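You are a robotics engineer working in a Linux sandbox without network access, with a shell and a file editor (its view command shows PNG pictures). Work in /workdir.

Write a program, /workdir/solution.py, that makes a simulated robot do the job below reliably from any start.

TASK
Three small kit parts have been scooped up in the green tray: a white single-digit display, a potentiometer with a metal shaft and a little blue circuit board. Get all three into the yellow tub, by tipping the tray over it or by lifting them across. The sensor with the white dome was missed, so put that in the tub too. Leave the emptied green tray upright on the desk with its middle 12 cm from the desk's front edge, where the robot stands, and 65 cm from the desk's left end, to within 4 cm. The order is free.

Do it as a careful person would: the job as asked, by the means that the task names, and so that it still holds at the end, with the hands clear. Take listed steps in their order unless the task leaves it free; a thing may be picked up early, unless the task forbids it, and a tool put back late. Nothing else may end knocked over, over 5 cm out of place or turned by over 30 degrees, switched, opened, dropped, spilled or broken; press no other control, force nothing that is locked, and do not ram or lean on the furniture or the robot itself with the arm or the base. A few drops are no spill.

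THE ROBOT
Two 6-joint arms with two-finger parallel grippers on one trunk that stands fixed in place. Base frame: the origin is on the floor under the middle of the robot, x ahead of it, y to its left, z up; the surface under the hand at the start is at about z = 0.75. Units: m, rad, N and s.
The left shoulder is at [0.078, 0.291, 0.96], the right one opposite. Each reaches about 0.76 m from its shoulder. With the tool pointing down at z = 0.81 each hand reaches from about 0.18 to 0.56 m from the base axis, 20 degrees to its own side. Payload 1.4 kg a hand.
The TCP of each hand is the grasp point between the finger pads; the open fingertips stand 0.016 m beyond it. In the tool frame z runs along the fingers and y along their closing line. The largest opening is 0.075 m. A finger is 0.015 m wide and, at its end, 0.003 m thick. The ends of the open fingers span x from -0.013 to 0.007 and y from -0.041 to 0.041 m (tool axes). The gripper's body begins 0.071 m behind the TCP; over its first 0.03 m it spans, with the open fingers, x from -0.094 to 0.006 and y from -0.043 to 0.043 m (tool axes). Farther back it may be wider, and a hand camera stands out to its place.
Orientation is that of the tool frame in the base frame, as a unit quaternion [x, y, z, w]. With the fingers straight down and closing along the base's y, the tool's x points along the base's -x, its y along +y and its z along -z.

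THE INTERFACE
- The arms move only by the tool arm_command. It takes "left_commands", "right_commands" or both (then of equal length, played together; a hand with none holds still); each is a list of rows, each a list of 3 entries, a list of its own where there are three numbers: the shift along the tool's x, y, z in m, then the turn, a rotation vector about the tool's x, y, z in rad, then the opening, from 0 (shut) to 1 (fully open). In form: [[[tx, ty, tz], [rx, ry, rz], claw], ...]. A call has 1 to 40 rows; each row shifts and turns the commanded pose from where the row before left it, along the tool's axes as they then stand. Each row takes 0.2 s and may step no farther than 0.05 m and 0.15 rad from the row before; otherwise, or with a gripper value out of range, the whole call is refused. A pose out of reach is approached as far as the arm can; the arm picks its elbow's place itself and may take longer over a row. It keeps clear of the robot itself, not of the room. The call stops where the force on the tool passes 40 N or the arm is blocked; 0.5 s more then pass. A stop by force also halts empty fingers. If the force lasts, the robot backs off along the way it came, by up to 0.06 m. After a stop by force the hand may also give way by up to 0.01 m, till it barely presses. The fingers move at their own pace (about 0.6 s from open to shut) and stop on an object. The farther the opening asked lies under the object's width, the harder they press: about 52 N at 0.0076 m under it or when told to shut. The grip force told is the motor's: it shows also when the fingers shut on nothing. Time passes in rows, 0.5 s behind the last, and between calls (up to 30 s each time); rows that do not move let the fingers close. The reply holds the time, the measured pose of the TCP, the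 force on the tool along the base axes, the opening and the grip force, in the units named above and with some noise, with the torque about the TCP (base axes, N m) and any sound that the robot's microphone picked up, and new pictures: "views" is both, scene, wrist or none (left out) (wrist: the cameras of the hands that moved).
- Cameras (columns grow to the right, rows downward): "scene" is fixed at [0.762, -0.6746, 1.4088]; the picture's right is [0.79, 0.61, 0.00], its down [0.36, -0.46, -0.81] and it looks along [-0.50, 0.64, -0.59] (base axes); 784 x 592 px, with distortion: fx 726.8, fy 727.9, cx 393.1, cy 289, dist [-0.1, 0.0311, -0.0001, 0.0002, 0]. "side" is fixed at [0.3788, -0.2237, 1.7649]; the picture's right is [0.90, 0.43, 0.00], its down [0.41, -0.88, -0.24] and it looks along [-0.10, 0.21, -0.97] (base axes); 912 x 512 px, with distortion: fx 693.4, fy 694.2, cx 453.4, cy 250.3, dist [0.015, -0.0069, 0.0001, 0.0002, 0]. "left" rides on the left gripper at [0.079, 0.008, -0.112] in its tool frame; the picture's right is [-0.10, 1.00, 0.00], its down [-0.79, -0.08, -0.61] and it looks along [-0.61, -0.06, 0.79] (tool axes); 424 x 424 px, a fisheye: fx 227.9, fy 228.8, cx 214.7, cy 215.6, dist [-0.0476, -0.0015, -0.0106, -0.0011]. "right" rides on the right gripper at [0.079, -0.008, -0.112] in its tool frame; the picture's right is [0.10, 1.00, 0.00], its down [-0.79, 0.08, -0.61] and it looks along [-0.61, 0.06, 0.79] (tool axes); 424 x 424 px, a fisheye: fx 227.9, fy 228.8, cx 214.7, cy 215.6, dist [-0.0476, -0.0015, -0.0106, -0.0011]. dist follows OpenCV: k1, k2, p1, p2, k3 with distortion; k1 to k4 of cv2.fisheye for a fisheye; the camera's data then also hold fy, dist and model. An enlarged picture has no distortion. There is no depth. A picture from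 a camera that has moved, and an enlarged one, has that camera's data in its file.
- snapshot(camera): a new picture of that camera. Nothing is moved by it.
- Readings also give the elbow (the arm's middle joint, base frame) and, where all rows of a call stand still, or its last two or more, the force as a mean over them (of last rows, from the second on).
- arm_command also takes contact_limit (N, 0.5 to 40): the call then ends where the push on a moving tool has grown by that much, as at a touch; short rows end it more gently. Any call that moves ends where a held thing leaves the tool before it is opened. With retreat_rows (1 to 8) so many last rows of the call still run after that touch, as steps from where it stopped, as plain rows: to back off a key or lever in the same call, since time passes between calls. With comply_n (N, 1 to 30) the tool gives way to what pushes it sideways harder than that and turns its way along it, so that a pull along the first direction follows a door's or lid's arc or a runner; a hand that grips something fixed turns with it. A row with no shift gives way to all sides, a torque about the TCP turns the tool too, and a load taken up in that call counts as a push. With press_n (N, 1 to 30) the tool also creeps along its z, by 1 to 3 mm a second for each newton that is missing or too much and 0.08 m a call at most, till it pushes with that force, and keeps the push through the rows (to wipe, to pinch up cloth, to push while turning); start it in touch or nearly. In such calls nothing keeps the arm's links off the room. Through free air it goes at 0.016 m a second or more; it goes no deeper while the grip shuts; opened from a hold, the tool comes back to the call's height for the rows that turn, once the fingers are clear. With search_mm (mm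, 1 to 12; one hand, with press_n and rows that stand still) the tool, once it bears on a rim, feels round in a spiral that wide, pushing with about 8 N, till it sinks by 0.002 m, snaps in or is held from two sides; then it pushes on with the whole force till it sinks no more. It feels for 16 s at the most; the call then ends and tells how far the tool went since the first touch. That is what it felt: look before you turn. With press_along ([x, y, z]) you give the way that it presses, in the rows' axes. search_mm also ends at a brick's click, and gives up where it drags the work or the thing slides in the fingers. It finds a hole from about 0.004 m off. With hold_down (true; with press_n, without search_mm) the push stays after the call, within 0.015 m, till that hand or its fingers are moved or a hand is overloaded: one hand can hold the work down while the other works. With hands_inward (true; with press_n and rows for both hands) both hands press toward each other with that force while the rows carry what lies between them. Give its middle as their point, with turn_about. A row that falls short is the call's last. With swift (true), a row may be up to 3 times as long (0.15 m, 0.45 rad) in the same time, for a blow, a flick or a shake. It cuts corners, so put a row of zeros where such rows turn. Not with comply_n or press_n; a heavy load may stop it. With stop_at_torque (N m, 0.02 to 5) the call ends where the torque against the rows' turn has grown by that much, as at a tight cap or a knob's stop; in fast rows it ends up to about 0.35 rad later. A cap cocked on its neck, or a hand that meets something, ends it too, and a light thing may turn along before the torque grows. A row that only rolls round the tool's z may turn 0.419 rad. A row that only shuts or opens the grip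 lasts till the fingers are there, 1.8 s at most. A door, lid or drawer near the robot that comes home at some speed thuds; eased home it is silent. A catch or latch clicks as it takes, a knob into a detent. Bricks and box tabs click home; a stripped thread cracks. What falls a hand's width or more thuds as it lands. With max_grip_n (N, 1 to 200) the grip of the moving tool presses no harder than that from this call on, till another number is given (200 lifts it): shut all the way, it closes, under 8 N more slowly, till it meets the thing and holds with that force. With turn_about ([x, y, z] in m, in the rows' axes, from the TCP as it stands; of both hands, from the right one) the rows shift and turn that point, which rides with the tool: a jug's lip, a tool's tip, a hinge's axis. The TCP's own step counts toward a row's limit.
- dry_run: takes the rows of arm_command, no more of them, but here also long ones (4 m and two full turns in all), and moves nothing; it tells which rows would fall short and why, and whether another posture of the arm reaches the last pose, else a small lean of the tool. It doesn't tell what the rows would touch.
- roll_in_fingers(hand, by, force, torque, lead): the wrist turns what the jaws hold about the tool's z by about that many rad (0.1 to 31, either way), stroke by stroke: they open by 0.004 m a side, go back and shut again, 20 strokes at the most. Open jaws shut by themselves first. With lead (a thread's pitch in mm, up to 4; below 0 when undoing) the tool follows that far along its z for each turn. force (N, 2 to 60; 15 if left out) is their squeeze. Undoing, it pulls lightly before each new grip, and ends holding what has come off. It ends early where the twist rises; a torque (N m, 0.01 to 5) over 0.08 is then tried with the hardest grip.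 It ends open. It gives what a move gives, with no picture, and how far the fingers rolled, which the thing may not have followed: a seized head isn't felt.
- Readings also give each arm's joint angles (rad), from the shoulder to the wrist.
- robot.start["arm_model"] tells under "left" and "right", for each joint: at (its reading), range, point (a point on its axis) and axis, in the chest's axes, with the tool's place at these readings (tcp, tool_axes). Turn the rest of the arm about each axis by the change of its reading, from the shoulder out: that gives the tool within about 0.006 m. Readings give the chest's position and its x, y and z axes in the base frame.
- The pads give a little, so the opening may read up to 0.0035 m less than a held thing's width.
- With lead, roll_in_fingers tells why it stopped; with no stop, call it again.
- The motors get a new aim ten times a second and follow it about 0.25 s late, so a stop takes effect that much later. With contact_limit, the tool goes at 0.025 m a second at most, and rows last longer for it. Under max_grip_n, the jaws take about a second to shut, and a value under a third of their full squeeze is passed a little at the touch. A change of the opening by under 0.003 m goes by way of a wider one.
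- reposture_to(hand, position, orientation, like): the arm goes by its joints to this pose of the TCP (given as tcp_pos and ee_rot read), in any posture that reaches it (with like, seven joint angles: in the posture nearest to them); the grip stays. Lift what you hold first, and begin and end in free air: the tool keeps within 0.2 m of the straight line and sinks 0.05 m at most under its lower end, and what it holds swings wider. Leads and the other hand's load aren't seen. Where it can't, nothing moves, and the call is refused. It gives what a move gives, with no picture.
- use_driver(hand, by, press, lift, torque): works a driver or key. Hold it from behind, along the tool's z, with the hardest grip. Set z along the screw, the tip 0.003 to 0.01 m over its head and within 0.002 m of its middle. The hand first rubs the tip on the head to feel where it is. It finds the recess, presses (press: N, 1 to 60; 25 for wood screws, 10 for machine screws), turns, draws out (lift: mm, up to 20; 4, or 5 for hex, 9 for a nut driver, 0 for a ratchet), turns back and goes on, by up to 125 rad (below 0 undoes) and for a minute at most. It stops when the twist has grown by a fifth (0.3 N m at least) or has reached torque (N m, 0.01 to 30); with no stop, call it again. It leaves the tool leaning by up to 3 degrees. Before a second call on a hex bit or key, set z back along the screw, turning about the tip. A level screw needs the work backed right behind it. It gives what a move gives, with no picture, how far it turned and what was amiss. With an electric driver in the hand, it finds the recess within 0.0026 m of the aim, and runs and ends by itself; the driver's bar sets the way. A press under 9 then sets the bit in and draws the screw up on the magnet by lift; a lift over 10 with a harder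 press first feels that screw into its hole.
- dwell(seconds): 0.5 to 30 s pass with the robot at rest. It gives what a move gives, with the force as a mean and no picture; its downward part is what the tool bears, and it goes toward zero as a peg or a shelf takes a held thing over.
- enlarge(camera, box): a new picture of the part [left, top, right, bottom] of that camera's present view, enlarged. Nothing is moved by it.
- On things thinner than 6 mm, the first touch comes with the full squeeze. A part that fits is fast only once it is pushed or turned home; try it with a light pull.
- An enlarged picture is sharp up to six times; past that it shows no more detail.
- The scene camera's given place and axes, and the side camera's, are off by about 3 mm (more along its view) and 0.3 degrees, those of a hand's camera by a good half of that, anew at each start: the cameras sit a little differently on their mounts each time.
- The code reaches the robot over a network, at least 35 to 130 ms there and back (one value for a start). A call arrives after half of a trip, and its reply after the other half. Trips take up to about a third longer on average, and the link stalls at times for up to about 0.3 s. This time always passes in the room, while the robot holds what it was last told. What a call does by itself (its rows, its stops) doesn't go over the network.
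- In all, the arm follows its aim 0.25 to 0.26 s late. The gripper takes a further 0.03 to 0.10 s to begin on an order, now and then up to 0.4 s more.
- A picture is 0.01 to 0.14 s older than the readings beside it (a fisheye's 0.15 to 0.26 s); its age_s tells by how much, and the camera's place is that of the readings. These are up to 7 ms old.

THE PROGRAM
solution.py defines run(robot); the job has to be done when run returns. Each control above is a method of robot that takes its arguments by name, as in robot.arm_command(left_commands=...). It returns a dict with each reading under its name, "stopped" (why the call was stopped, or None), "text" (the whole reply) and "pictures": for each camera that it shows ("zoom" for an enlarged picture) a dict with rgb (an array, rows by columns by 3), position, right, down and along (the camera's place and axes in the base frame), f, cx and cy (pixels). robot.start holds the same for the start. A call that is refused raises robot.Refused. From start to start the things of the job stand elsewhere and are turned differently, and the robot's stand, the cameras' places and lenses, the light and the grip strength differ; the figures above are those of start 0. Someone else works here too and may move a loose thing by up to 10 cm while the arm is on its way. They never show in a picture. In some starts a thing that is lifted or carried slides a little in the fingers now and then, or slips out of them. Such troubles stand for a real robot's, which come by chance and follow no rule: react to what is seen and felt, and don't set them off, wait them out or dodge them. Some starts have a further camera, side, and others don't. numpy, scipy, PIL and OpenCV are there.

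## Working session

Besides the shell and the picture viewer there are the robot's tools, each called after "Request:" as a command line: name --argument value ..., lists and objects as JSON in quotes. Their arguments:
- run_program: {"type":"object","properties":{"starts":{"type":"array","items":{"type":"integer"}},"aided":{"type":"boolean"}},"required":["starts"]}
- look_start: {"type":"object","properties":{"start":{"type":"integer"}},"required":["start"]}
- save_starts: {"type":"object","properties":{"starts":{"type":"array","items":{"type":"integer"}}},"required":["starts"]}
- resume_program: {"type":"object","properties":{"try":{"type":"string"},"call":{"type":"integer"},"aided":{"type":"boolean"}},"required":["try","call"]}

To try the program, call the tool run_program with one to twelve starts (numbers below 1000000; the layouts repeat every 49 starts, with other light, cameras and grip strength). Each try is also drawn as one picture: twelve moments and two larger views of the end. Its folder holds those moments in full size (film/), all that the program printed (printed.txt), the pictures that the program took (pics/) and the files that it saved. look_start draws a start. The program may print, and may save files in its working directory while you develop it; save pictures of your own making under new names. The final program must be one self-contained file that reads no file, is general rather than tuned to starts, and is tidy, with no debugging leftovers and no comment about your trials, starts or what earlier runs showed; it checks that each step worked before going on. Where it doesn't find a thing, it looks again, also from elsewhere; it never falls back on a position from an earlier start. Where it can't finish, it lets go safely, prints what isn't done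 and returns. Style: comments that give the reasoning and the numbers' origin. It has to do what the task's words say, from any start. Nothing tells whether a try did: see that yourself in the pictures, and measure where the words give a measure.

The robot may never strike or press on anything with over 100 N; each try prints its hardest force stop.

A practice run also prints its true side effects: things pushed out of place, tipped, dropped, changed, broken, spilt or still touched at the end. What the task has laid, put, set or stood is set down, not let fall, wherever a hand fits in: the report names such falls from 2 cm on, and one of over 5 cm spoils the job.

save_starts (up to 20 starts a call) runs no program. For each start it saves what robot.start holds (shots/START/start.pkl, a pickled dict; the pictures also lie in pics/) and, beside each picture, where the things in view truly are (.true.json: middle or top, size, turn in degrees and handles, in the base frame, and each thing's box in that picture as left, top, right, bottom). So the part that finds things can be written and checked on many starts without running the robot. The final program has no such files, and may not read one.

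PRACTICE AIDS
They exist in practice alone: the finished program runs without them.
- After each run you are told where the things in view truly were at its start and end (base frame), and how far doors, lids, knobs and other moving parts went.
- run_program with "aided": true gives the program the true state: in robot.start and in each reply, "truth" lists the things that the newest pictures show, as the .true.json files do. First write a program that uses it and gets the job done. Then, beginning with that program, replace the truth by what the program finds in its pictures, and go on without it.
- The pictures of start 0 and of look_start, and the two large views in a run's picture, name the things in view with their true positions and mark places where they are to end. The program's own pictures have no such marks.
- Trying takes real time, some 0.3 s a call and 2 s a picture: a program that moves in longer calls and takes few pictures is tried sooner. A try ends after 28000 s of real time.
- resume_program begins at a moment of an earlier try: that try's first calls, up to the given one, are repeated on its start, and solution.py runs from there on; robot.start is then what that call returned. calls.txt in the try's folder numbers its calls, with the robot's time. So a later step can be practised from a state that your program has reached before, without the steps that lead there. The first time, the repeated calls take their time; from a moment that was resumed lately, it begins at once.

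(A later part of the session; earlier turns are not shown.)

```bash
cd /workdir; cat src/d_plan.py
```

```text
from b_arm import *
from c_desk import *
from c_sensor import *


# ---------------------------------------------------------------- keeping clear

PAD = np.array([-0.002, 0.0, 0.009])


def hand_shape(side):
    """Points on a shut hand in tool axes, each with the share of the half opening by which
    it moves along y and the room that it should have."""
    points = []
    for z in np.r_[0.0145:-0.026:-0.004, -0.030:-0.061:-0.0075]:
        edge, thickness = np.interp(z, STATIONS, SLANTED_EDGE), np.interp(z, STATIONS, THICKNESS)
        for x in np.linspace(edge, 0.006, int((0.006 - edge) / 0.009) + 2):
            points += [(x, finger * y, z, finger) for finger in (1, -1) for y in (0, thickness)]
    # Nothing else may stand between the fingers either.
    points += [(x, 0, 0.0145, share) for x in (-0.005, 0.005) for share in np.linspace(-0.75, 0.75, 7)]
    x, y, z = grid(np.linspace(-0.094, 0.006, 8), np.linspace(-0.043, 0.043, 6), [-0.065, -0.1])
    points += list(zip(x, y, z, 0 * x))
    # The camera is a cube of 20 mm on a rod, 8 mm to the hand's own side.
    points += [(x, 0, -0.117, 0) for x in np.arange(0.02, 0.08, 0.01)]
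    points += [(0.087 + 0.014 * np.cos(angle), 0.008 * side + y, -0.122 + 0.014 * np.sin(angle), 0)
               for angle in np.arange(8) * np.pi / 4 for y in (-0.01, 0.01)]
    points = np.array(points)
    # A wrong angle counts for more the farther a point is from the fingertips.
    room = np.interp(np.linalg.norm(points[:, :3] - PAD, axis=1), [0.0, 0.06], [0.004, 0.007])
    return points[:, :3], points[:, 3], room


HANDS = {'left': hand_shape(1), 'right': hand_shape(-1)}


def tips_below(axes, opening):
    """How far the lowest corner of the fingertips lies under the TCP."""
    up = axes[..., 2, :]
    return (0.006 * abs(up[..., 0]) + (opening / 2 + 0.003) * abs(up[..., 1])
            - 0.0145 * up[..., 2])


def robot_distance(points):
    """Distance from the beam across the robot's front and from the arms' feet on it."""
    beyond = abs(points - [0.05, 0.0, 0.83]) - [0.12, 0.425, 0.03]
    beam = np.linalg.norm(np.maximum(beyond, 0), axis=-1) + np.minimum(beyond.max(-1), 0)
    level = np.hypot(points[..., 0] - 0.06, abs(points[..., 1]) - 0.3) - 0.045
    return np.minimum(beam, extruded(level, points[..., 2] - 1.0))


def crowding(arm, obstacles, places, axes, openings, load=None):
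    """For each pose, how much room (m) the hand and its load lack."""
    shape, shares, room = HANDS[arm.side]
    shape = np.tile(shape, (len(places), 1, 1))
    shape[..., 1] += np.multiply.outer(np.broadcast_to(openings, len(places)) / 2, shares)
    if load is not None:
        shape = np.concatenate([shape, np.tile(load, (len(places), 1, 1))], 1)
        room = np.r_[room, np.full(len(load), 0.006)]
    points = places[:, None] + shape @ np.swapaxes(axes, 1, 2)
    gap = np.minimum(robot_distance(points) + 0.003, points[..., 2] - DESK + 0.002)
    low = points[..., 2] < DESK + TUB.height + 0.015
    for obstacle in obstacles:
        gap[low] = np.minimum(gap[low], obstacle.distance(points[low]))
    lack = np.maximum(room - gap, 0)
    # The sum tells a wall that cuts through the hand from one that only grazes it.
    return lack.max(1) + 0.03 * lack.sum(1)


def cheapest(costs, usable, extra):
    """The usable candidate with the least sum of its cost and a dearer `extra` cost,
    as (index, sum). Candidates that cannot win any more are not worked out."""
    order = np.flatnonzero(usable)[np.argsort(costs[usable])]
    best, least = None, np.inf
    for first in range(0, min(len(order), 6000), 150):
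        batch = order[first:first + 150]
        if costs[batch[0]] >= least:
            break
        totals = costs[batch] + extra(batch)
        if totals.min() < least:
            best, least = batch[totals.argmin()], totals.min()
    return best, least


def travel(arm, obstacles, place, axes, load=None, speed=0.18, lifts=(0, 0.03, 0.06, 0.1, 0.16)):
    """Go to a pose by the lowest way that has room."""
    start = arm.poses(arm.joints)
    best, least = None, np.inf
    for lift in lifts:
        height = min(start[0][2], place[2]) + lift
        stops = [arm.joints]
        stops += [arm.solve(np.r_[at[:2], height], turned)[0]
                  for at, turned in (start, (place, axes)) if at[2] < height]
        stops.append(arm.solve(place, axes)[0])
        path = np.vstack([arm.way(first, last) for first, last in zip(stops, stops[1:])])
        lack = crowding(arm, obstacles, *arm.poses(path), max(arm.width, arm.opening), load)
        excess = lack.max() - max(lack[0], lack[-1])
        if excess < least:
            best, least = path, excess
        if excess < 0.0005:
            break
    if least > 0.012:
        raise Trouble(f'the {arm.side} hand has no clear way')
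    arm.follow(best, speed)


# ---------------------------------------------------------------- choosing poses

# Costs have no unit: 1 is a slight drawback, such as a millimetre of missing room.
Plan = namedtuple('Plan', 'cost place axes opening')
NO_PLAN = Plan(np.inf, None, None, None)
HOVER = 0.04


def plan_look(arm, obstacles, point, turn=0.0, distance=0.09):
    """A pose from which the camera looks steeply down on a point, past the fingers."""
    yaw, tilt, aside, ahead = grid(turn + degrees(-30, 30, 10), degrees(0, 72, 3),
                                   [0.04, 0.02, 0.0, -0.02], distance + np.array([0, 0.03, 0.07]))
    axes = tool_axes(arm.bearing(point) + yaw, tilt)
    target = np.stack([aside, 0 * aside, ahead], -1)
    places = point - dot(axes, target[:, None])
    sight = dot(axes, (target - arm.eye.position)[:, None])
    slant = np.arccos(-sight[:, 2] / np.linalg.norm(sight, axis=1))
    costs = 10 * slant + 8 * abs(yaw - turn) + 50 * (0.04 - aside) + 20 * (ahead - distance)
    usable = arm.solve(places, axes)[1] & (places[:, 2] > DESK + 0.075)
    best, cost = cheapest(costs, usable, lambda k: 1000 * crowding(
        arm, obstacles, places[k] - 0.015 * UP, axes[k], arm.FULL_OPENING))
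    return NO_PLAN if best is None else Plan(cost, places[best], axes[best], arm.FULL_OPENING)


def plan_grasp(arm, obstacles, thing, shun=(), like=None):
    """A pinch across a small thing: if possible not along a closing line in `shun`, and
    with the tool's axes much `like` the given ones."""
    middle = thing.core
    yaw, tilt, roll = grid(degrees(-105, 105, 7.5), np.r_[degrees(0, 42, 3), degrees(44, 64, 1)],
                           degrees(-40, 40, 5))
    axes = tool_axes(arm.bearing(middle) + yaw, tilt, roll)
    near = arm.solve(middle - axes @ (PAD + [0, 0, 0.008]), axes)[1]
    # The play on either side covers the errors of sight and of aim.
    pose, ahead, play = grid(np.flatnonzero(near), np.linspace(-0.004, 0.006, 6), [0.007, 0.005])
    low, high = (edge((thing.cloud - middle) @ axes[..., 1].T, 0)[pose] for edge in (np.min, np.max))
    yaw, tilt, axes = yaw[pose], tilt[pose], axes[pose]
    closing, width = axes[..., 1], high - low
    openings = np.minimum(width + 2 * play, arm.FULL_OPENING)
    forward = unit(np.cross(closing, UP))
    upward = np.cross(forward, closing)
    places = middle + closing * (low + high)[:, None] / 2 + forward * ahead[:, None] - axes @ PAD
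    sunk = thing.floor + 0.002 + tips_below(axes, openings) - places[:, 2]
    places += upward * (sunk / upward[:, 2])[:, None]
    # Pads that do not reach some way past the thing's middle squeeze it out.
    x, _, z = np.einsum('ni,nij->jn', middle - places, axes)
    cover = np.min([STATIONS[-1] - z, 0.006 - x, 0.75 * (x - np.interp(z, STATIONS, SLANTED_EDGE))], 0)
    slope = np.degrees(abs(np.arcsin(closing[:, 2])))
    # The narrowest way across meets flat sides; a level closing line lifts squarely; and
    # at 15 degrees of lean the wedge of the fingers stands nearly upright.
    costs = (400 * (width - width[slope < 3].min(initial=1)) + 0.2 * slope
             + 1e6 * np.maximum(0.0055 - cover, 0) ** 2 + 1000 * (0.007 - play)
             + 3 * abs(tilt - np.radians(15)) + 0.7 * abs(yaw))
    for failed in shun:
        costs += 3 * (abs(closing @ failed) > np.cos(np.radians(12)))
    if like is not None:
        costs += 15 * np.linalg.norm(axes - like, axis=(1, 2))
    best, cost = cheapest(costs, arm.solve(places, axes, spare=0.05)[1], lambda k: 1000 * crowding(
        arm, obstacles, places[k], axes[k], openings[k]))
    return NO_PLAN if best is None else Plan(cost, places[best], axes[best], openings[best])


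def plan_release(arm, obstacles, tub, load, opening, gap, taken=()):
    """A pose that holds the load (points in tool axes) `gap` over the tub's floor."""
    yaw, tilt, along, across = grid(degrees(-90, 90, 7.5), degrees(-15, 50, 5),
                                    np.linspace(-0.015, 0.015, 7), [-0.005, 0.0, 0.005])
    yaw = yaw + arm.bearing(tub.middle)
    axes = tool_axes(yaw, tilt)
    spots = tub.middle + heading(yaw) * along[:, None] + axes[..., 1] * across[:, None]
    places = spots - axes @ load.mean(0)
    below = np.maximum(-(axes[:, 2] @ load.T).min(1), tips_below(axes, opening))
    places[:, 2] = DESK + WALL + gap + below
    costs = 3 * abs(tilt - np.radians(15)) + 0.7 * abs(yaw - arm.bearing(tub.middle))
    for spot in taken:
        costs += 100 * np.maximum(0.025 - np.linalg.norm(spots - spot, axis=1), 0)
    usable = arm.solve(places, axes)[1] & arm.solve(places + (0.065 - gap) * UP, axes)[1]
    # The fingers are made wider than they are, to centre them between the walls.
    best, cost = cheapest(costs, usable, lambda k: 1000 * crowding(
        arm, obstacles, places[k], axes[k], opening + 0.004, load))
    return NO_PLAN if best is None else Plan(cost, places[best], axes[best], opening)


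def plan_shift(arm, obstacles, contents, tray, goal):
    """Where to pinch a wall of the tray and where to set it down, as two plans."""
    opening = 0.020
    wall, slide, flip, tilt, turn, goal_x, goal_y = grid(
        np.arange(4), [-0.025, 0.0, 0.025], [0, np.pi], degrees(0, 54, 3), degrees(-30, 30, 15),
        [-0.012, 0.0, 0.012], [-0.012, 0.0, 0.012])
    normal = tray.yaw + wall * np.pi / 2
    yaw = normal + np.pi / 2 + flip
    grips = (heading(normal) * (tray.half[wall % 2] - WALL / 2)[:, None]
             + heading(normal + np.pi / 2) * slide[:, None])
    axes, end_axes = tool_axes(yaw, tilt), tool_axes(yaw + turn, tilt)
    places = tray.middle + grips - axes @ PAD
    # The tips go 15 mm down the 22 mm of the wall's inside.
    places[:, 2] = tray.middle[2] - 0.015 + tips_below(axes, opening)
    goals = np.stack([goal[0] + goal_x, goal[1] + goal_y, 0 * turn + tray.middle[2]], -1)
    ends = goals + dot(rot(turn[:, None] * UP), (places - tray.middle)[:, None])
    costs = (3 * abs(tilt - np.radians(15)) + 4 * abs(turn) + 60 * abs(slide) + (wall % 2 == 0)
             + 150 * np.hypot(goal_x, goal_y) + 0.7 * abs(wrap(yaw - arm.bearing(tray.middle))))
    usable = np.all([arm.solve(at + lift * UP, turned)[1] for lift in (0, HOVER)
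                     for at, turned in ((places, axes), (ends, end_axes))], 0)
    rim = tray.rim()[0] - tray.middle

    def lack(k):
        outline = goals[k, None] + rim @ np.swapaxes(rot(turn[k, None] * UP), 1, 2) - 0.015 * UP
        gap = np.min([obstacle.distance(outline).min(1) for obstacle in obstacles], 0)
        return (1000 * crowding(arm, obstacles + contents, places[k], axes[k], opening)
                + 1000 * crowding(arm, obstacles, ends[k], end_axes[k], opening)
                + 300 * np.maximum(0.02 - gap, 0))

    best, cost = cheapest(costs, usable, lack)
    if best is None:
        return NO_PLAN, NO_PLAN
    return (Plan(cost, places[best], axes[best], opening),
            Plan(cost, ends[best], end_axes[best], opening))
```

```bash
cd /workdir; cat src/f_job.py
```

```text
from d_plan import *


# ---------------------------------------------------------------- the job

class Job:
    def __init__(self, robot):
        self.robot = robot
        self.arms = [Arm(robot, 'left'), Arm(robot, 'right')]
        self.fixed = {name: View(picture) for name, picture in robot.start['pictures'].items()
                      if name not in ('left', 'right')}
        self.ground = Ground()
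        self.bins, self.goal, self.sensor = {}, None, None
        self.parts = None
        self.sensor_done = False
        self.spots, self.shun = [], []
        self.carrier = None

    # What stands in the way

    def clutter(self, around=None):
        cells = WORKSPACE.at(DESK)
        free = np.zeros(cells.shape[:2], bool)
        for known in self.bins.values():
            free |= known.outside(cells) < 0.008
        if around is not None:
            # A thing that is to be taken stands free by at least a finger's thickness.
            free |= np.linalg.norm((cells - around.middle)[..., :2], axis=-1) < 0.029
        return self.ground.heaps(free)

    def obstacles(self, around=None):
        return [*self.clutter(around), *self.bins.values()]

    # Arms

    def park(self, arm):
        """Beside its own shoulder a hand is clear of the other arm and of the cameras."""
        bearing = arm.outward * np.radians(50)
        place = arm.chain.base * [1, 1, 0] + 0.25 * heading(bearing) + 0.96 * UP
        at, axes = arm.pose
        if arm.span(at) < 0.22 and at[2] > 0.9:
            # Folded so tightly, the hand would sweep its camera through the shoulder.
            arm.glide(at + 0.08 * heading(arm.bearing(at)) + 0.04 * UP, axes, speed=0.12)
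        if np.linalg.norm(at - place) > 0.03:
            travel(arm, self.obstacles(), place, tool_axes(bearing, np.radians(20)))

    def use(self, arm):
        """Give one arm the room, and learn its errors if they are not known yet."""
        for other in self.arms:
            if other is not arm:
                self.park(other)
        if not arm.sightings:
            self.park(arm)
            arm.check_eye()
            for kind in (TUB, TRAY):
                self.inspect(arm, kind)
                self.ground.add(arm.look())

    def look_from_above(self, arm, point, turn=0.0):
        plan = plan_look(arm, self.obstacles(), point, turn)
        if plan.place is None:
            raise Trouble(f'the {arm.side} hand cannot get over what it is to look at')
        arm.opening = plan.opening
        travel(arm, self.obstacles(), plan.place, plan.axes)

    # Tray and tub

    def survey(self):
        """With the arms out of the way, find tray and tub from the fixed cameras."""
        for arm in self.arms:
            self.park(arm)
        self.fixed = {name: take_picture(self.robot, name) for name in self.fixed}
        for kind in (TRAY, TUB):
            best = 0.3
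            for name, view in self.fixed.items():
                guess = find_bin(view, kind)
                box = guess and view.box_around(guess.middle, kind.length / 2 + 0.04)
                if box:
                    turn, shift, share = fit_rim(take_picture(self.robot, name, box), guess, level=True)
                    if share > best:
                        best, self.bins[kind] = share, Bin(kind, guess.middle + shift, guess.yaw + turn[2])
                if best > 0.7:
                    break

    def inspect(self, arm, kind, turn=0.0):
        """Look closely at a bin, learning both its place and the arm's error. Gives the
        picture, with its camera set exactly to the bin."""
        for _ in range(3):
            known = self.bins[kind]
            self.look_from_above(arm, known.middle, turn)
            view = arm.look(known.middle, kind.length / 2 + 0.04)
            guess = find_bin(view, kind)
            turned, shift, share = fit_rim(view, guess, level=False) if guess else (0, 0, 0)
            if share < 0.55:
                self.search(arm, kind)
                continue
            middle, axes = guess.middle + shift, rot(turned) @ guess.axes
            yaw = np.arctan2(axes[1, 0], axes[0, 0])
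            twist = wrap(known.yaw - yaw, kind.period)
            slack = 1.0 if arm.sightings else 3.0
            unmoved = (np.linalg.norm(middle - known.middle) < 0.014 * slack
                       and abs(twist) < np.radians(4) * slack)
            true = Bin(kind, known.middle, yaw + twist) if unmoved else Bin(kind, middle, yaw)
            place, tool = arm.pose
            righting = true.axes @ axes.T
            doubt = np.array([0.008, 0.008, 0.02, 0.004, 0.004, 0.001]) * (1 if share > 0.8 else 3)
            if not unmoved:
                doubt[2:5] = 1.0
            arm.learn(righting, true.middle + righting @ (place - middle) - place, doubt)
            change = arm.pose[1] @ tool.T
            long_side = change @ axes[:, 0]
            found = Bin(kind, arm.pose[0] + change @ (middle - place),
                        np.arctan2(long_side[1], long_side[0]))
            view.move(found.axes @ axes.T, found.middle - middle, middle)
            self.bins[kind] = found
            return view
        raise Trouble(f'the {kind.name} was not seen from close by')

    def search(self, arm, kind):
        """Find a bin that is not where it was."""
        found = find_bin(arm.look(), kind)
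        if not found:
            raise Trouble(f'the {kind.name} is out of sight')
        self.bins[kind] = found

    def glance(self, arm, kind):
        """Check a bin's place from where the hand is; tells how far it was off."""
        known = self.bins[kind]
        view = arm.look(known.middle, kind.length / 2 + 0.03)
        for guess in (known, None):
            guess = guess or find_bin(view, kind)
            turned, shift, share = fit_rim(view, guess, level=True) if guess else (0, 0, 0)
            if share > 0.35:
                self.bins[kind] = Bin(kind, guess.middle + shift, guess.yaw + turned[2])
                break
        else:
            self.search(arm, kind)
        found = self.bins[kind]
        return (np.linalg.norm(found.middle - known.middle)
                + kind.length / 2 * abs(wrap(found.yaw - known.yaw, kind.period)))

    def hover(self, arm, plan, obstacles):
        arm.opening = plan.opening
        travel(arm, obstacles, plan.place + HOVER * UP, plan.axes)

    def approach(self, arm, plan, back):
        """Come in two stages, so that the hand is in line before it is among things. If
        it then stays well short, it has met something."""
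        arm.glide(plan.place + back, plan.axes)
        arm.settle(plan.place + back, plan.axes, within=0.0015, tries=3)
        arm.glide(plan.place, plan.axes, speed=0.03)
        return arm.settle(plan.place, plan.axes, tries=2) < 0.007

    def carried(self, plan, before):
        """A plan that has gone along with the tray since it stood as `before`."""
        now = self.bins[TRAY]
        turn = rot(UP * wrap(now.yaw - before.yaw, TRAY.period))
        return plan._replace(place=now.middle + turn @ (plan.place - before.middle), axes=turn @ plan.axes)

    def shift_tray(self):
        def plans(arm):
            return plan_shift(arm, [*self.clutter(), self.bins[TUB]], self.parts or [],
                              self.bins[TRAY], self.goal)

        arm = min(self.arms, key=lambda arm: plans(arm)[0].cost + 8 * arm.span(self.goal))
        self.use(arm)
        self.parts = parts_in_tray(self.inspect(arm, TRAY), self.bins[TRAY])
        pinch, end = plans(arm)
        if pinch.place is None:
            raise Trouble('the tray is out of reach')
        self.hover(arm, pinch, self.obstacles())
        tray = self.bins[TRAY]
        if self.glance(arm, TRAY) > 0.012:
            return
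        pinch, tray = self.carried(pinch, tray), self.bins[TRAY]
        if not self.approach(arm, pinch, -0.02 * pinch.axes[:, 2]):
            raise Trouble("the fingers did not get over the tray's wall")
        if not 0.0004 < arm.fingers(0.0, max_grip_n=35) < 0.005:
            raise Trouble("the fingers do not hold the tray's wall")
        rim = tray.rim()[0][::3]
        load = (np.vstack([rim, rim - 0.016 * UP]) - pinch.place) @ pinch.axes
        arm.glide(pinch.place + 0.008 * UP, pinch.axes, speed=0.03)
        travel(arm, [self.clutter()[1], self.bins[TUB]], end.place + 0.008 * UP, end.axes, load, speed=0.07)
        arm.glide(end.place, end.axes, speed=0.03)
        arm.settle(end.place, end.axes, within=0.003, tries=2)
        turn = end.axes @ pinch.axes.T
        self.bins[TRAY] = Bin(TRAY, end.place + turn @ (tray.middle - pinch.place),
                              tray.yaw + rotvec(turn)[2])
        arm.fingers(pinch.opening)
        arm.glide(end.place + HOVER * UP, end.axes)

    # Small things

    def best_arm(self, thing):
        """The arm that can both take a thing there and set it down in the tub."""
        load = PAD + 0.012 * np.vstack([np.eye(3), -np.eye(3)])

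        def cost(arm):
            return (plan_grasp(arm, self.obstacles(thing), thing).cost
                    + plan_release(arm, self.obstacles(), self.bins[TUB], load, 0.034, 0.012).cost
                    + 8 * arm.span(thing.middle))

        return min(self.arms, key=cost)

    def move_part(self):
        if self.carrier is None:
            chart = Chart(self.bins[TRAY].middle, 0.02, 0.002)
            disc = np.linalg.norm(chart.xy - self.bins[TRAY].middle[:2], axis=-1) < 0.012
            self.carrier = self.best_arm(Part(chart, disc, DESK + WALL))
        arm = self.carrier
        self.use(arm)
        self.parts = parts_in_tray(self.inspect(arm, TRAY), self.bins[TRAY])
        if not self.parts:
            return
        tray, obstacles = self.bins[TRAY], self.obstacles()
        plan, part = min(((plan_grasp(arm, obstacles + [p for p in self.parts if p is not part],
                                      part, self.shun), part) for part in self.parts),
                         key=lambda option: option[0].cost)
        if plan.place is None:
            raise Trouble('the parts are out of reach')
        self.hover(arm, plan, obstacles)
        if self.glance(arm, TRAY) < 0.012:
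            load = (part.cloud - plan.place) @ plan.axes
            self.deliver(arm, self.pick(arm, self.carried(plan, tray), load))

    def find_sensor(self, camera, view, look):
        """Enlarge the likeliest places of a whole picture until one shows the sensor."""
        for place in sensor_candidates(view, 6):
            zoom = look(place)
            sensor = fit_sensor(zoom, place, 0.012)
            if sensor.likeness > 0.45:
                sensor.middle = zoom.on_plane(zoom.project(sensor.middle), Sensor.STANDING)
                return sensor
        return None

    def locate_sensor(self):
        self.survey()
        for name, view in self.fixed.items():
            found = self.find_sensor(name, view, lambda place: take_picture(
                self.robot, name, view.box_around(place, 0.04)))
            if found:
                return found
        raise Trouble('the sensor was not found')

    def sight_sensor(self, arm):
        """Measure the sensor from the hand; tells how far it was from where it was known."""
        known = self.sensor
        found = fit_sensor(arm.look(known.middle, 0.04), known.middle, 0.022)
        if found.likeness < 0.35:
            self.sensor = None
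            raise Trouble('the sensor is not where it was')
        shift = np.r_[known.middle[:2], Sensor.STANDING] - found.middle
        slack = 0.004 if np.linalg.norm(shift) < 0.02 else 1.0
        place = arm.pose[0]
        arm.learn(np.eye(3), shift, np.array([1, 1, 1, slack, slack, 0.001]))
        found.middle = found.middle + arm.pose[0] - place
        self.sensor = found
        return np.linalg.norm(shift) + 0.016 * abs(wrap(found.yaw - known.yaw, np.pi))

    def move_sensor(self):
        self.sensor = self.sensor or self.locate_sensor()
        arm = self.best_arm(self.sensor)
        self.use(arm)
        self.look_from_above(arm, self.sensor.middle)
        self.sight_sensor(arm)
        plan = NO_PLAN
        for _ in range(5):
            last, obstacles = plan, self.obstacles(self.sensor)
            plan = plan_grasp(arm, obstacles, self.sensor, self.shun, last.axes)
            if plan.place is None:
                raise Trouble('the sensor is out of reach')
            # The arm's error changes with its posture, so the last look is from right above.
            if (last.place is not None and np.linalg.norm(plan.place - last.place) < 0.012
                    and np.linalg.norm(plan.axes - last.axes) < 0.16):
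                break
            self.hover(arm, plan, obstacles)
            self.sight_sensor(arm)
        load = self.pick(arm, plan, (self.sensor.cloud - plan.place) @ plan.axes)
        self.sensor = None
        self.deliver(arm, load)
        self.sensor_done = True

    def pick(self, arm, plan, load):
        """Pinch and lift a thing whose points are given in tool axes."""
        self.shun.append(plan.axes[:, 1])
        if not self.approach(arm, plan, -0.02 * plan.axes[:, 2]):
            raise Trouble('the fingers met something on their way in')
        if arm.fingers(0.0, max_grip_n=20) < 0.003:
            raise Trouble('the fingers caught nothing')
        arm.glide(plan.place + 0.03 * UP, plan.axes)
        if arm.width < 0.003:
            raise Trouble('the thing did not come along')
        self.shun.clear()
        return load[::len(load) // 60 + 1]

    def deliver(self, arm, load):
        gap = 0.014 if self.spots else 0.007

        def release():
            plan = plan_release(arm, self.obstacles(), self.bins[TUB], load, arm.width + 0.009, gap, self.spots)
            if plan.place is None:
                raise Trouble('the tub is out of reach')
            return plan

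        plan = release()
        for _ in range(4):
            travel(arm, self.obstacles(), plan.place + (0.062 - gap) * UP, plan.axes, load, speed=0.12)
            off = self.glance(arm, TUB)
            if off > 0.0015:
                plan = release()
            if off < 0.008:
                break
        else:
            raise Trouble('the tub does not stay in one place')
        travel(arm, self.obstacles(), plan.place + (0.058 - gap) * UP, plan.axes, load, speed=0.08)
        self.approach(arm, plan, (0.052 - gap) * UP)
        if arm.width < 0.003:
            raise Trouble('the thing has slipped out')
        arm.fingers(plan.opening)
        self.spots.append(np.r_[(plan.place + plan.axes @ load.mean(0))[:2], self.bins[TUB].middle[2]])
        arm.glide(plan.place + 0.06 * UP, plan.axes)

    def recover(self):
        for arm in self.arms:
            place, axes = arm.pose
            if place[2] < 0.9:
                arm.fingers(max(arm.width + 0.008, 0.02))
                arm.glide(place + 0.05 * UP, axes)
        self.survey()

    def step(self):
        if not self.bins:
            self.survey()
            for view in self.fixed.values():
                self.ground.add(view)
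        elif self.goal is None:
            self.find_goal()
        elif np.linalg.norm((self.bins[TRAY].middle - self.goal)[:2]) > 0.022:
            self.shift_tray()
        elif self.parts != []:
            self.move_part()
        elif not self.sensor_done:
            self.move_sensor()
        else:
            return True
```

```bash
cd /workdir; cat src/c_bins.py src/c_desk.py src/c_sensor.py
```

```text
from a_geom import *


# ---------------------------------------------------------------- tray and tub

# Outer sizes. `ridge` weighs red, green and blue so that the lit top of the rim stands
# out both from the shaded walls and from the wood. `period` is the turn that looks alike.
Kind = namedtuple('Kind', 'name length width height colour ridge period')
TRAY = Kind('green tray', 0.130, 0.090, 0.0242, 'green', (-0.7, 1.0, 0.0), np.pi)
TUB = Kind('yellow tub', 0.074, 0.074, 0.050, 'yellow', (0.5, 0.5, -1.0), np.pi / 2)
WALL = 0.002


class Bin:
    """The tray or the tub, standing upright on the desk."""

    def __init__(self, kind, place, yaw):
        self.kind, self.yaw = kind, yaw
        self.middle = np.array([place[0], place[1], DESK + kind.height])
        self.axes = rot(UP * yaw)
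        self.half = np.array([kind.length, kind.width]) / 2

    def outside(self, points):
        """Level distance from the outer faces of the walls, negative within them."""
        beyond = abs((points - self.middle) @ self.axes[:, :2]) - self.half
        return np.linalg.norm(np.maximum(beyond, 0), axis=-1) + np.minimum(beyond.max(-1), 0)

    def distance(self, points):
        """Distance from the walls."""
        level = abs(self.outside(points) + WALL / 2) - WALL / 2
        return extruded(level, points[..., 2] - self.middle[2])

    def corners(self, drop=0.0):
        signs = np.array([(1, 1), (-1, 1), (-1, -1), (1, -1)])
        return self.middle + (signs * self.half) @ self.axes[:, :2].T - UP * drop

    def rim(self):
        """Points along the rim's outer edge, short of the round corners, and their normals."""
        points, normals = [], []
        corners = self.corners()
        for first, second in zip(corners, np.roll(corners, -1, 0)):
            length = np.linalg.norm(second - first)
            along = (second - first) / length
            steps = np.arange(0.008, length - 0.0079, 0.003)
            points.append(first + steps[:, None] * along)
            normals.append(np.tile(np.cross(along, UP), (len(steps), 1)))
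        return np.vstack(points), np.vstack(normals)

    def silhouette(self, view, chart):
        """The cells that the bin hides from the view in a plan at the height of its rim."""
        foot = self.corners(self.kind.height) - view.position
        foot = view.position + foot * (self.middle[2] - view.position[2]) / foot[:, 2:]
        cells = chart.index(np.vstack([self.corners(), foot]))[:, ::-1]
        mask = np.zeros(chart.xy.shape[:2], np.uint8)
        cv2.fillConvexPoly(mask, cv2.convexHull(np.int32(cells * 16)), 1, shift=4)
        return mask


def extruded(level, above):
    """Distance from an upright solid, given that from its outline and that over its top."""
    return (np.hypot(np.maximum(level, 0), np.maximum(above, 0))
            + np.minimum(np.maximum(level, above), 0))


def find_bin(view, kind):
    """The place where a patch of the bin's colour has the bin's outline, or None."""
    top = DESK + kind.height
    if view.position[2] < top + 0.03:
        return None
    colour = getattr(view.colours, kind.colour).astype(np.float32)
    # Wood speaks against the bin; other colours may be contents, a label or a finger.
    votes = colour - 0.9 * view.colours.wood - 0.1 * (1 - colour)
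    spread = cv2.blur(view.sample(colour, WORKSPACE.at(top)),
                      (int(kind.width / WORKSPACE.cell),) * 2)
    best_score, best = 0.4, None
    for share, place in WORKSPACE.peaks(spread, 0.05, 3):
        if share < 0.3:
            break
        chart = Chart(place, 0.14, 0.0015)
        plan, coloured = (view.sample(image, chart.at(top)) for image in (votes, colour))
        for yaw in np.arange(0, kind.period, np.radians(3)):
            shape = Bin(kind, place, yaw).silhouette(view, chart)
            ring = cv2.dilate(shape, chart.disc(0.012)) - shape
            scores = (cv2.filter2D(plan, -1, np.float32(shape), borderType=0)
                      - cv2.filter2D(coloured, -1, np.float32(ring), borderType=0)) / shape.sum()
            if scores.max() > best_score:
                best_score = scores.max()
                best = Bin(kind, chart.xy[np.unravel_index(scores.argmax(), scores.shape)], yaw)
    return best


def fit_rim(view, guess, level):
    """Fit the rim to the picture's ridges. Gives the turn about its middle, the shift and
    the share of the rim that was found. `level` is for a camera whose tilt is known."""
    ridge = ndimage.gaussian_filter(view.rgb @ np.float32(guess.kind.ridge), 0.7)
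    points, normals = guess.rim()
    arms = points - guess.middle
    leeway = np.array([0.01, 0.01, 0.1, 0.02, 0.02, 0.0005] if level
                      else [0.1, 0.1, 0.1, 0.02, 0.02, 0.02])

    def moved(motion, offsets):
        return guess.middle + motion[3:] + offsets @ rot(motion[:3]).T

    def refine(motion, reach):
        across = np.linspace(-reach, reach, 61)

        def step_at(depth):
            inner, outer = (view.sample(ridge, moved(motion, arms[:, None] + normals[:, None]
                                                     * (across[:, None] - depth + side)), np.nan)
                            for side in (-0.0004, 0.0004))
            return inner - outer

        # The rim's top is a stripe that is brighter than what lies on either side of it.
        # Where the outer wall is turned away, its edge against the desk is plainer still.
        rise, fall = step_at(0.0), -step_at(WALL)
        skyline = dot(view.position - moved(motion, arms), normals) < 0.003
        strength = np.nan_to_num(np.minimum(rise, fall) + 0.3 * (rise + fall)
                                 + skyline[:, None] * np.maximum(rise, 0))
        peak = strength.argmax(1)
        found = (strength.max(1) > 2) & (peak > 0) & (peak < len(across) - 1)
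        if found.sum() < 20:
            return motion, 0.0
        on_rim = arms[found] + normals[found] * across[peak[found], None]
        seen = view.project(moved(motion, on_rim))
        along = view.project(moved(motion, on_rim + 0.001 * np.cross(normals[found], UP))) - seen
        square = along[:, ::-1] * [1, -1] / (np.linalg.norm(along, axis=1, keepdims=True) + 1e-9)
        pixel = np.linalg.norm(guess.middle - view.position) / view.focal[0]

        def misfit(trial):
            off = dot(view.project(moved(trial, arms[found])) - seen, square) * pixel
            return np.r_[off, 0.0001 * trial / leeway]

        fit = least_squares(misfit, motion, loss='cauchy', f_scale=max(0.0001, reach / 15),
                            x_scale=leeway, max_nfev=6)
        return fit.x, np.sum(abs(fit.fun[:-6]) < 0.00025) / len(points)

    tilts = [(0, 0)] if level else [(0, 0), (1, 0), (-1, 0), (0, 1), (0, -1)]
    best_motion, best_share = np.zeros(6), 0.0
    for tilt in tilts:
        motion = np.r_[0.08 * np.array(tilt), np.zeros(4)]
        for reach in (0.010, 0.006, 0.003, 0.0015, 0.001):
            motion, share = refine(motion, reach)
        if share > best_share:
            best_motion, best_share = motion, share
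        if share > 0.8:
            break
    return best_motion[:3], best_motion[3:], best_share
from c_bins import *


# ---------------------------------------------------------------- the desk and what lies on it

class Heap:
    """Things known by the cells that they cover and a height that they stay under."""

    def __init__(self, chart, covered, top):
        self.chart, self.top = chart, top
        self.level = np.clip(chart.depth(~covered) - chart.depth(covered), -1, 1)

    def distance(self, points):
        return extruded(self.chart.read(self.level, points, 1.0), points[..., 2] - self.top)


class Part(Heap):
    """A small loose thing, known by its outline. None is higher than 17 mm."""

    def __init__(self, chart, covered, floor):
        super().__init__(chart, covered, floor + 0.017)
        self.floor, self.area = floor, covered.sum() * chart.cell ** 2
        self.middle = self.core = chart.at(floor + 0.006)[covered].mean(0)
        edge = covered & ~chart.grow(covered, -chart.cell)
        self.cloud = np.vstack([chart.at(floor + z)[edge] for z in (0.004, 0.008, 0.012)])


def find_parts(view, chart, floor, region):
    """Small things that stand out from the plain surface that fills most of a region."""
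    points = chart.at(floor + 0.006)
    region = region & view.shows(points)
    if region.sum() < 100:
        return []
    colours = view.colours
    plans = [view.sample(image, points) for image in (colours.red, colours.blue, colours.shade)]
    usual = [np.median(plan[region]) for plan in plans]
    red, blue, shade = (plan - middle for plan, middle in zip(plans, usual))
    tint = unit(np.array(usual[:2]))
    # Shade makes a surface darker and its tint deeper, so that is no sign of a thing. A
    # paler tint, another tint or more light are; the limits lie just past what stains show.
    odd = region & ((red * tint[0] + blue * tint[1] < -0.18)
                    | (abs(red * tint[1] - blue * tint[0]) > 0.32) | (shade > 0.33))
    odd = ndimage.binary_fill_holes(chart.grow(chart.grow(odd, 0.002), -0.002))
    # Things that touch are told apart by their thick middles; pins and shafts are thin.
    groups = ndimage.label(odd)[0]
    depth = cv2.GaussianBlur(chart.depth(odd), (0, 0), 1.0)
    cores = [core for core in chart.peaks(depth, 0.018, 8) if core[0] > 0.0025]
    if not cores:
        return []
    remoteness = [np.where(groups == groups[tuple(np.int32(chart.index(place).round()))],
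                           np.linalg.norm(chart.xy - place, axis=-1) - radius, 1.0)
                  for radius, place in cores]
    nearest, claimed = np.argmin(remoteness, 0), np.min(remoteness, 0) < 0.02
    return [Part(chart, claimed & (nearest == index), floor) for index in range(len(cores))]


def parts_in_tray(view, tray):
    chart, floor = Chart(tray.middle, 0.09, 0.001), DESK + WALL
    points = chart.at(floor + 0.006)
    mouth = view.on_plane(view.project(points), tray.middle[2])
    return find_parts(view, chart, floor,
                      np.maximum(tray.outside(points), tray.outside(mouth) + 0.001) < -WALL)


class Ground:
    """Where pictures have shown bare desk, and where the one high thing near the work, a
    whitish kit box. All else is taken for the mat and the flat packs that lie on it."""

    PACKS, BOX = DESK + 0.013, DESK + 0.039

    def __init__(self):
        self.bare = np.zeros(WORKSPACE.xy.shape[:2], bool)
        self.box = self.bare.copy()

    def add(self, view):
        colours, grow = view.colours, WORKSPACE.grow
        wood = np.float32(colours.wood | colours.green | colours.yellow)
        bare = (view.sample(wood, WORKSPACE.at(DESK)) > 0.5) & view.shows(WORKSPACE.at(DESK))
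        self.bare |= grow(grow(bare, -0.015), 0.015)
        # What is white both at the box's foot and at its rim is the box, not its shadow.
        bright = colours.light > 1.45 * np.median(colours.light[colours.wood])
        white = np.float32(ndimage.binary_fill_holes(colours.grey & bright))
        box = np.all([view.sample(white, WORKSPACE.at(z)) > 0.5 for z in (DESK, self.BOX)], 0)
        self.box |= box & grow(grow(box, -0.03), 0.036)

    def heaps(self, free):
        """The obstacles, but for the cells known to be free."""
        grow = WORKSPACE.grow
        covered = grow(grow(~self.bare & ~free, -0.009), 0.009)
        return [Heap(WORKSPACE, covered, self.PACKS),
                Heap(WORKSPACE, grow(self.box & ~self.bare, 0.003) & ~free, self.BOX)]
from a_geom import *


# ---------------------------------------------------------------- the sensor

def rectangle(half_x, half_y, z, step=0.003):
    """Points round a level rectangle, and their outward normals."""
    points, normals = [], []
    for sign in (1, -1):
        for x in np.arange(step / 2, half_x, step):
            points += [(x, sign * half_y, z), (-x, sign * half_y, z)]
            normals += [(0, sign, 0)] * 2
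        for y in np.arange(step / 2, half_y, step):
            points += [(sign * half_x, y, z), (sign * half_x, -y, z)]
            normals += [(sign, 0, 0)] * 2
    return np.array(points), np.array(normals, float)


class Sensor:
    """The sensor on its feet: a green board that carries a white plinth and the dome.
    Its pose is the middle of the board's top, then its yaw. Sizes are from pictures."""

    BOARD = (0.012, 0.016)
    PLINTH, PLINTH_TOP = 0.0115, 0.0031
    DOME, DOME_MIDDLE = 0.0107, 0.003
    FEET = 0.0103
    STANDING = DESK + 0.002 + FEET

    def __init__(self, pose, likeness):
        self.middle, self.yaw, self.likeness = pose[:3], pose[3], likeness

    @property
    def core(self):
        return self.middle + self.DOME_MIDDLE * UP

    @property
    def floor(self):
        return self.middle[2] - self.FEET

    @staticmethod
    def whiteness(view):
        return view.colours.grey * np.clip((view.colours.light - 40) / 30, 0, 1)

    @classmethod
    def score_turns(cls, view, places, reach):
        """For each place the best score, and the yaw that gives it."""
        yaws = degrees(0, 165, 15)
        scores = np.array([np.concatenate([
            cls.score(view, np.c_[some, np.full(len(some), yaw)], reach)
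            for some in np.array_split(places, len(places) // 1000 + 1)]) for yaw in yaws])
        return scores.max(0), yaws[scores.argmax(0)]

    @classmethod
    def score(cls, view, poses, reach):
        """How well the picture fits each pose, from 0 to 1: outlines that differ from what
        lies `reach` beside them, green at the board's ends, and a white dome."""
        middles, axes = poses[:, None, :3], rot(poses[:, 3:] * UP)
        # All is worked out in the sensor's own axes.
        eye = (view.position - middles) @ axes
        dome = cls.DOME_MIDDLE * UP
        sight = unit(dome - eye)
        level = unit(np.cross(sight, UP))

        def seen(image, points):
            return view.sample(image, middles + points @ np.swapaxes(axes, 1, 2))

        def past_dome(points):
            return np.linalg.norm(np.cross(dome - eye, unit(points - eye)), axis=-1) > cls.DOME + 3e-4

        def past(points, half, z):
            rays = points - eye
            crossing = points + rays * (z - points[..., 2:]) / rays[..., 2:]
            return (abs(crossing[..., :2]) > half).any(-1)

        def past_top(points):
            return past_dome(points) & past(points, cls.PLINTH, cls.PLINTH_TOP)

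        def edge(points, normals, visible):
            """How much brighter the inside is, and how long each piece of edge looks."""
            rays = unit(points - eye)
            along = np.cross(np.cross(normals, UP), rays)
            across = unit(along * np.sign(dot(along, normals))[..., None])
            return step(points, across), visible * np.linalg.norm(along, axis=-1)

        def step(points, across):
            return np.tanh(2.5 * (seen(view.colours.shade, points - reach * across)
                                  - seen(view.colours.shade, points + reach * across)))

        def mean(values, weights):
            return (values * weights).sum(1) / (weights.sum(1) + 1)

        board, board_normals = rectangle(*cls.BOARD, 0.0)
        plinth, plinth_normals = rectangle(cls.PLINTH, cls.PLINTH, cls.PLINTH_TOP)
        angles = degrees(-10, 190, 12.5)[:, None]
        radial = np.cos(angles) * level + np.sin(angles) * np.cross(level, sight)
        skyline = dome + cls.DOME * radial
        x, y, z, side = grid([-0.009, 0.009], [-0.013, 0.013], [-0.004, -0.0065, -0.009], [-1, 1])
        feet = np.stack([x, y, z], -1) + 0.002 * side[:, None] * level
        board_edge = edge(board, board_normals, past_top(board))
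        plinth_edge = edge(plinth, plinth_normals, past_dome(plinth))
        # The plinth's sides and what lies behind the dome may be brighter or darker.
        edges = mean(np.hstack([board_edge[0], abs(plinth_edge[0]), abs(step(skyline, radial)),
                                -step(feet, side[:, None] * level)]),
                     np.hstack([board_edge[1], plinth_edge[1],
                                past(skyline, cls.PLINTH, cls.PLINTH_TOP) & (skyline[..., 2] > cls.PLINTH_TOP),
                                past(feet, cls.BOARD, 0.0) & past(feet, cls.BOARD, -0.0016)]))
        ends = np.stack(grid([-0.009, -0.006, -0.003, 0.003, 0.006, 0.009], [-0.0137, 0.0137], [0]), -1)
        green = mean(seen(np.clip(-view.colours.red / 0.3, 0, 1), ends), past_top(ends))
        face = dome + np.hstack([0.004 * radial[:, ::4], 0.008 * radial[:, 2:-2:2]])
        white = seen(cls.whiteness(view), face).mean(1)
        return white * (0.6 * edges + 0.4 * green)

    @property
    def cloud(self):
        """Points on the board, the feet, the plinth and the dome."""
        turn, rise = grid(degrees(0, 337.5, 22.5), np.radians([10, 25, 45, 70]))
        dome = self.DOME * (heading(turn) * np.cos(rise)[:, None] + UP * np.sin(rise)[:, None])
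        points = np.vstack([rectangle(*self.BOARD, 0.0)[0],
                            rectangle(0.010, 0.013, -0.006, 0.006)[0],
                            rectangle(self.PLINTH, self.PLINTH, self.PLINTH_TOP)[0],
                            dome + self.DOME_MIDDLE * UP])
        return self.middle + points @ rot(self.yaw * UP).T


def fit_sensor(view, near, radius):
    """The sensor's best pose within `radius` of a place, from an enlarged picture."""
    sight = unit(near - view.position)
    level = unit(np.cross(sight, UP))
    directions = np.array([level, np.cross(level, sight), sight])
    steps = np.arange(-radius, radius + 1e-6, 0.002)
    places = near + np.stack(grid(steps, steps, [0.0]), -1) @ directions
    places = places[view.sample(Sensor.whiteness(view), places + 0.008 * UP) > 0.3]
    if not len(places):
        return Sensor(np.r_[near, 0], 0.0)
    scores, yaws = Sensor.score_turns(view, places, 0.0015)
    spread = np.diag([0.0, 0.0, 0.0, 0.1])
    spread[:3, :3] = [[0.001], [0.001], [0.006]] * directions
    fits = []
    for start in np.argsort(-scores)[:3]:
        pose = np.r_[places[start], yaws[start]]
        for reach, scale in ((0.0007, 1.0), (0.00035, 0.4)):
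            pose, likeness = climb(lambda poses: Sensor.score(view, poses, reach), pose, scale * spread, 4)
        fits.append(Sensor(pose, likeness))
    return max(fits, key=lambda fit: fit.likeness)


def sensor_candidates(view, count):
    """Places in a whole picture that may hold the sensor, the likeliest first."""
    points = WORKSPACE.at(Sensor.STANDING)
    white = view.sample(Sensor.whiteness(view), points + 0.008 * UP)
    # The dome is white all over, and what lies round it is not.
    spots = (cv2.blur(white, (3, 3)) > 0.6) & (cv2.blur(white, (15, 15)) < 0.8)
    scores = np.zeros_like(white)
    if spots.any():
        scores[spots] = Sensor.score_turns(view, points[spots], 0.002)[0]
    return [np.r_[place, Sensor.STANDING] for _, place in WORKSPACE.peaks(scores, 0.025, count)]
```

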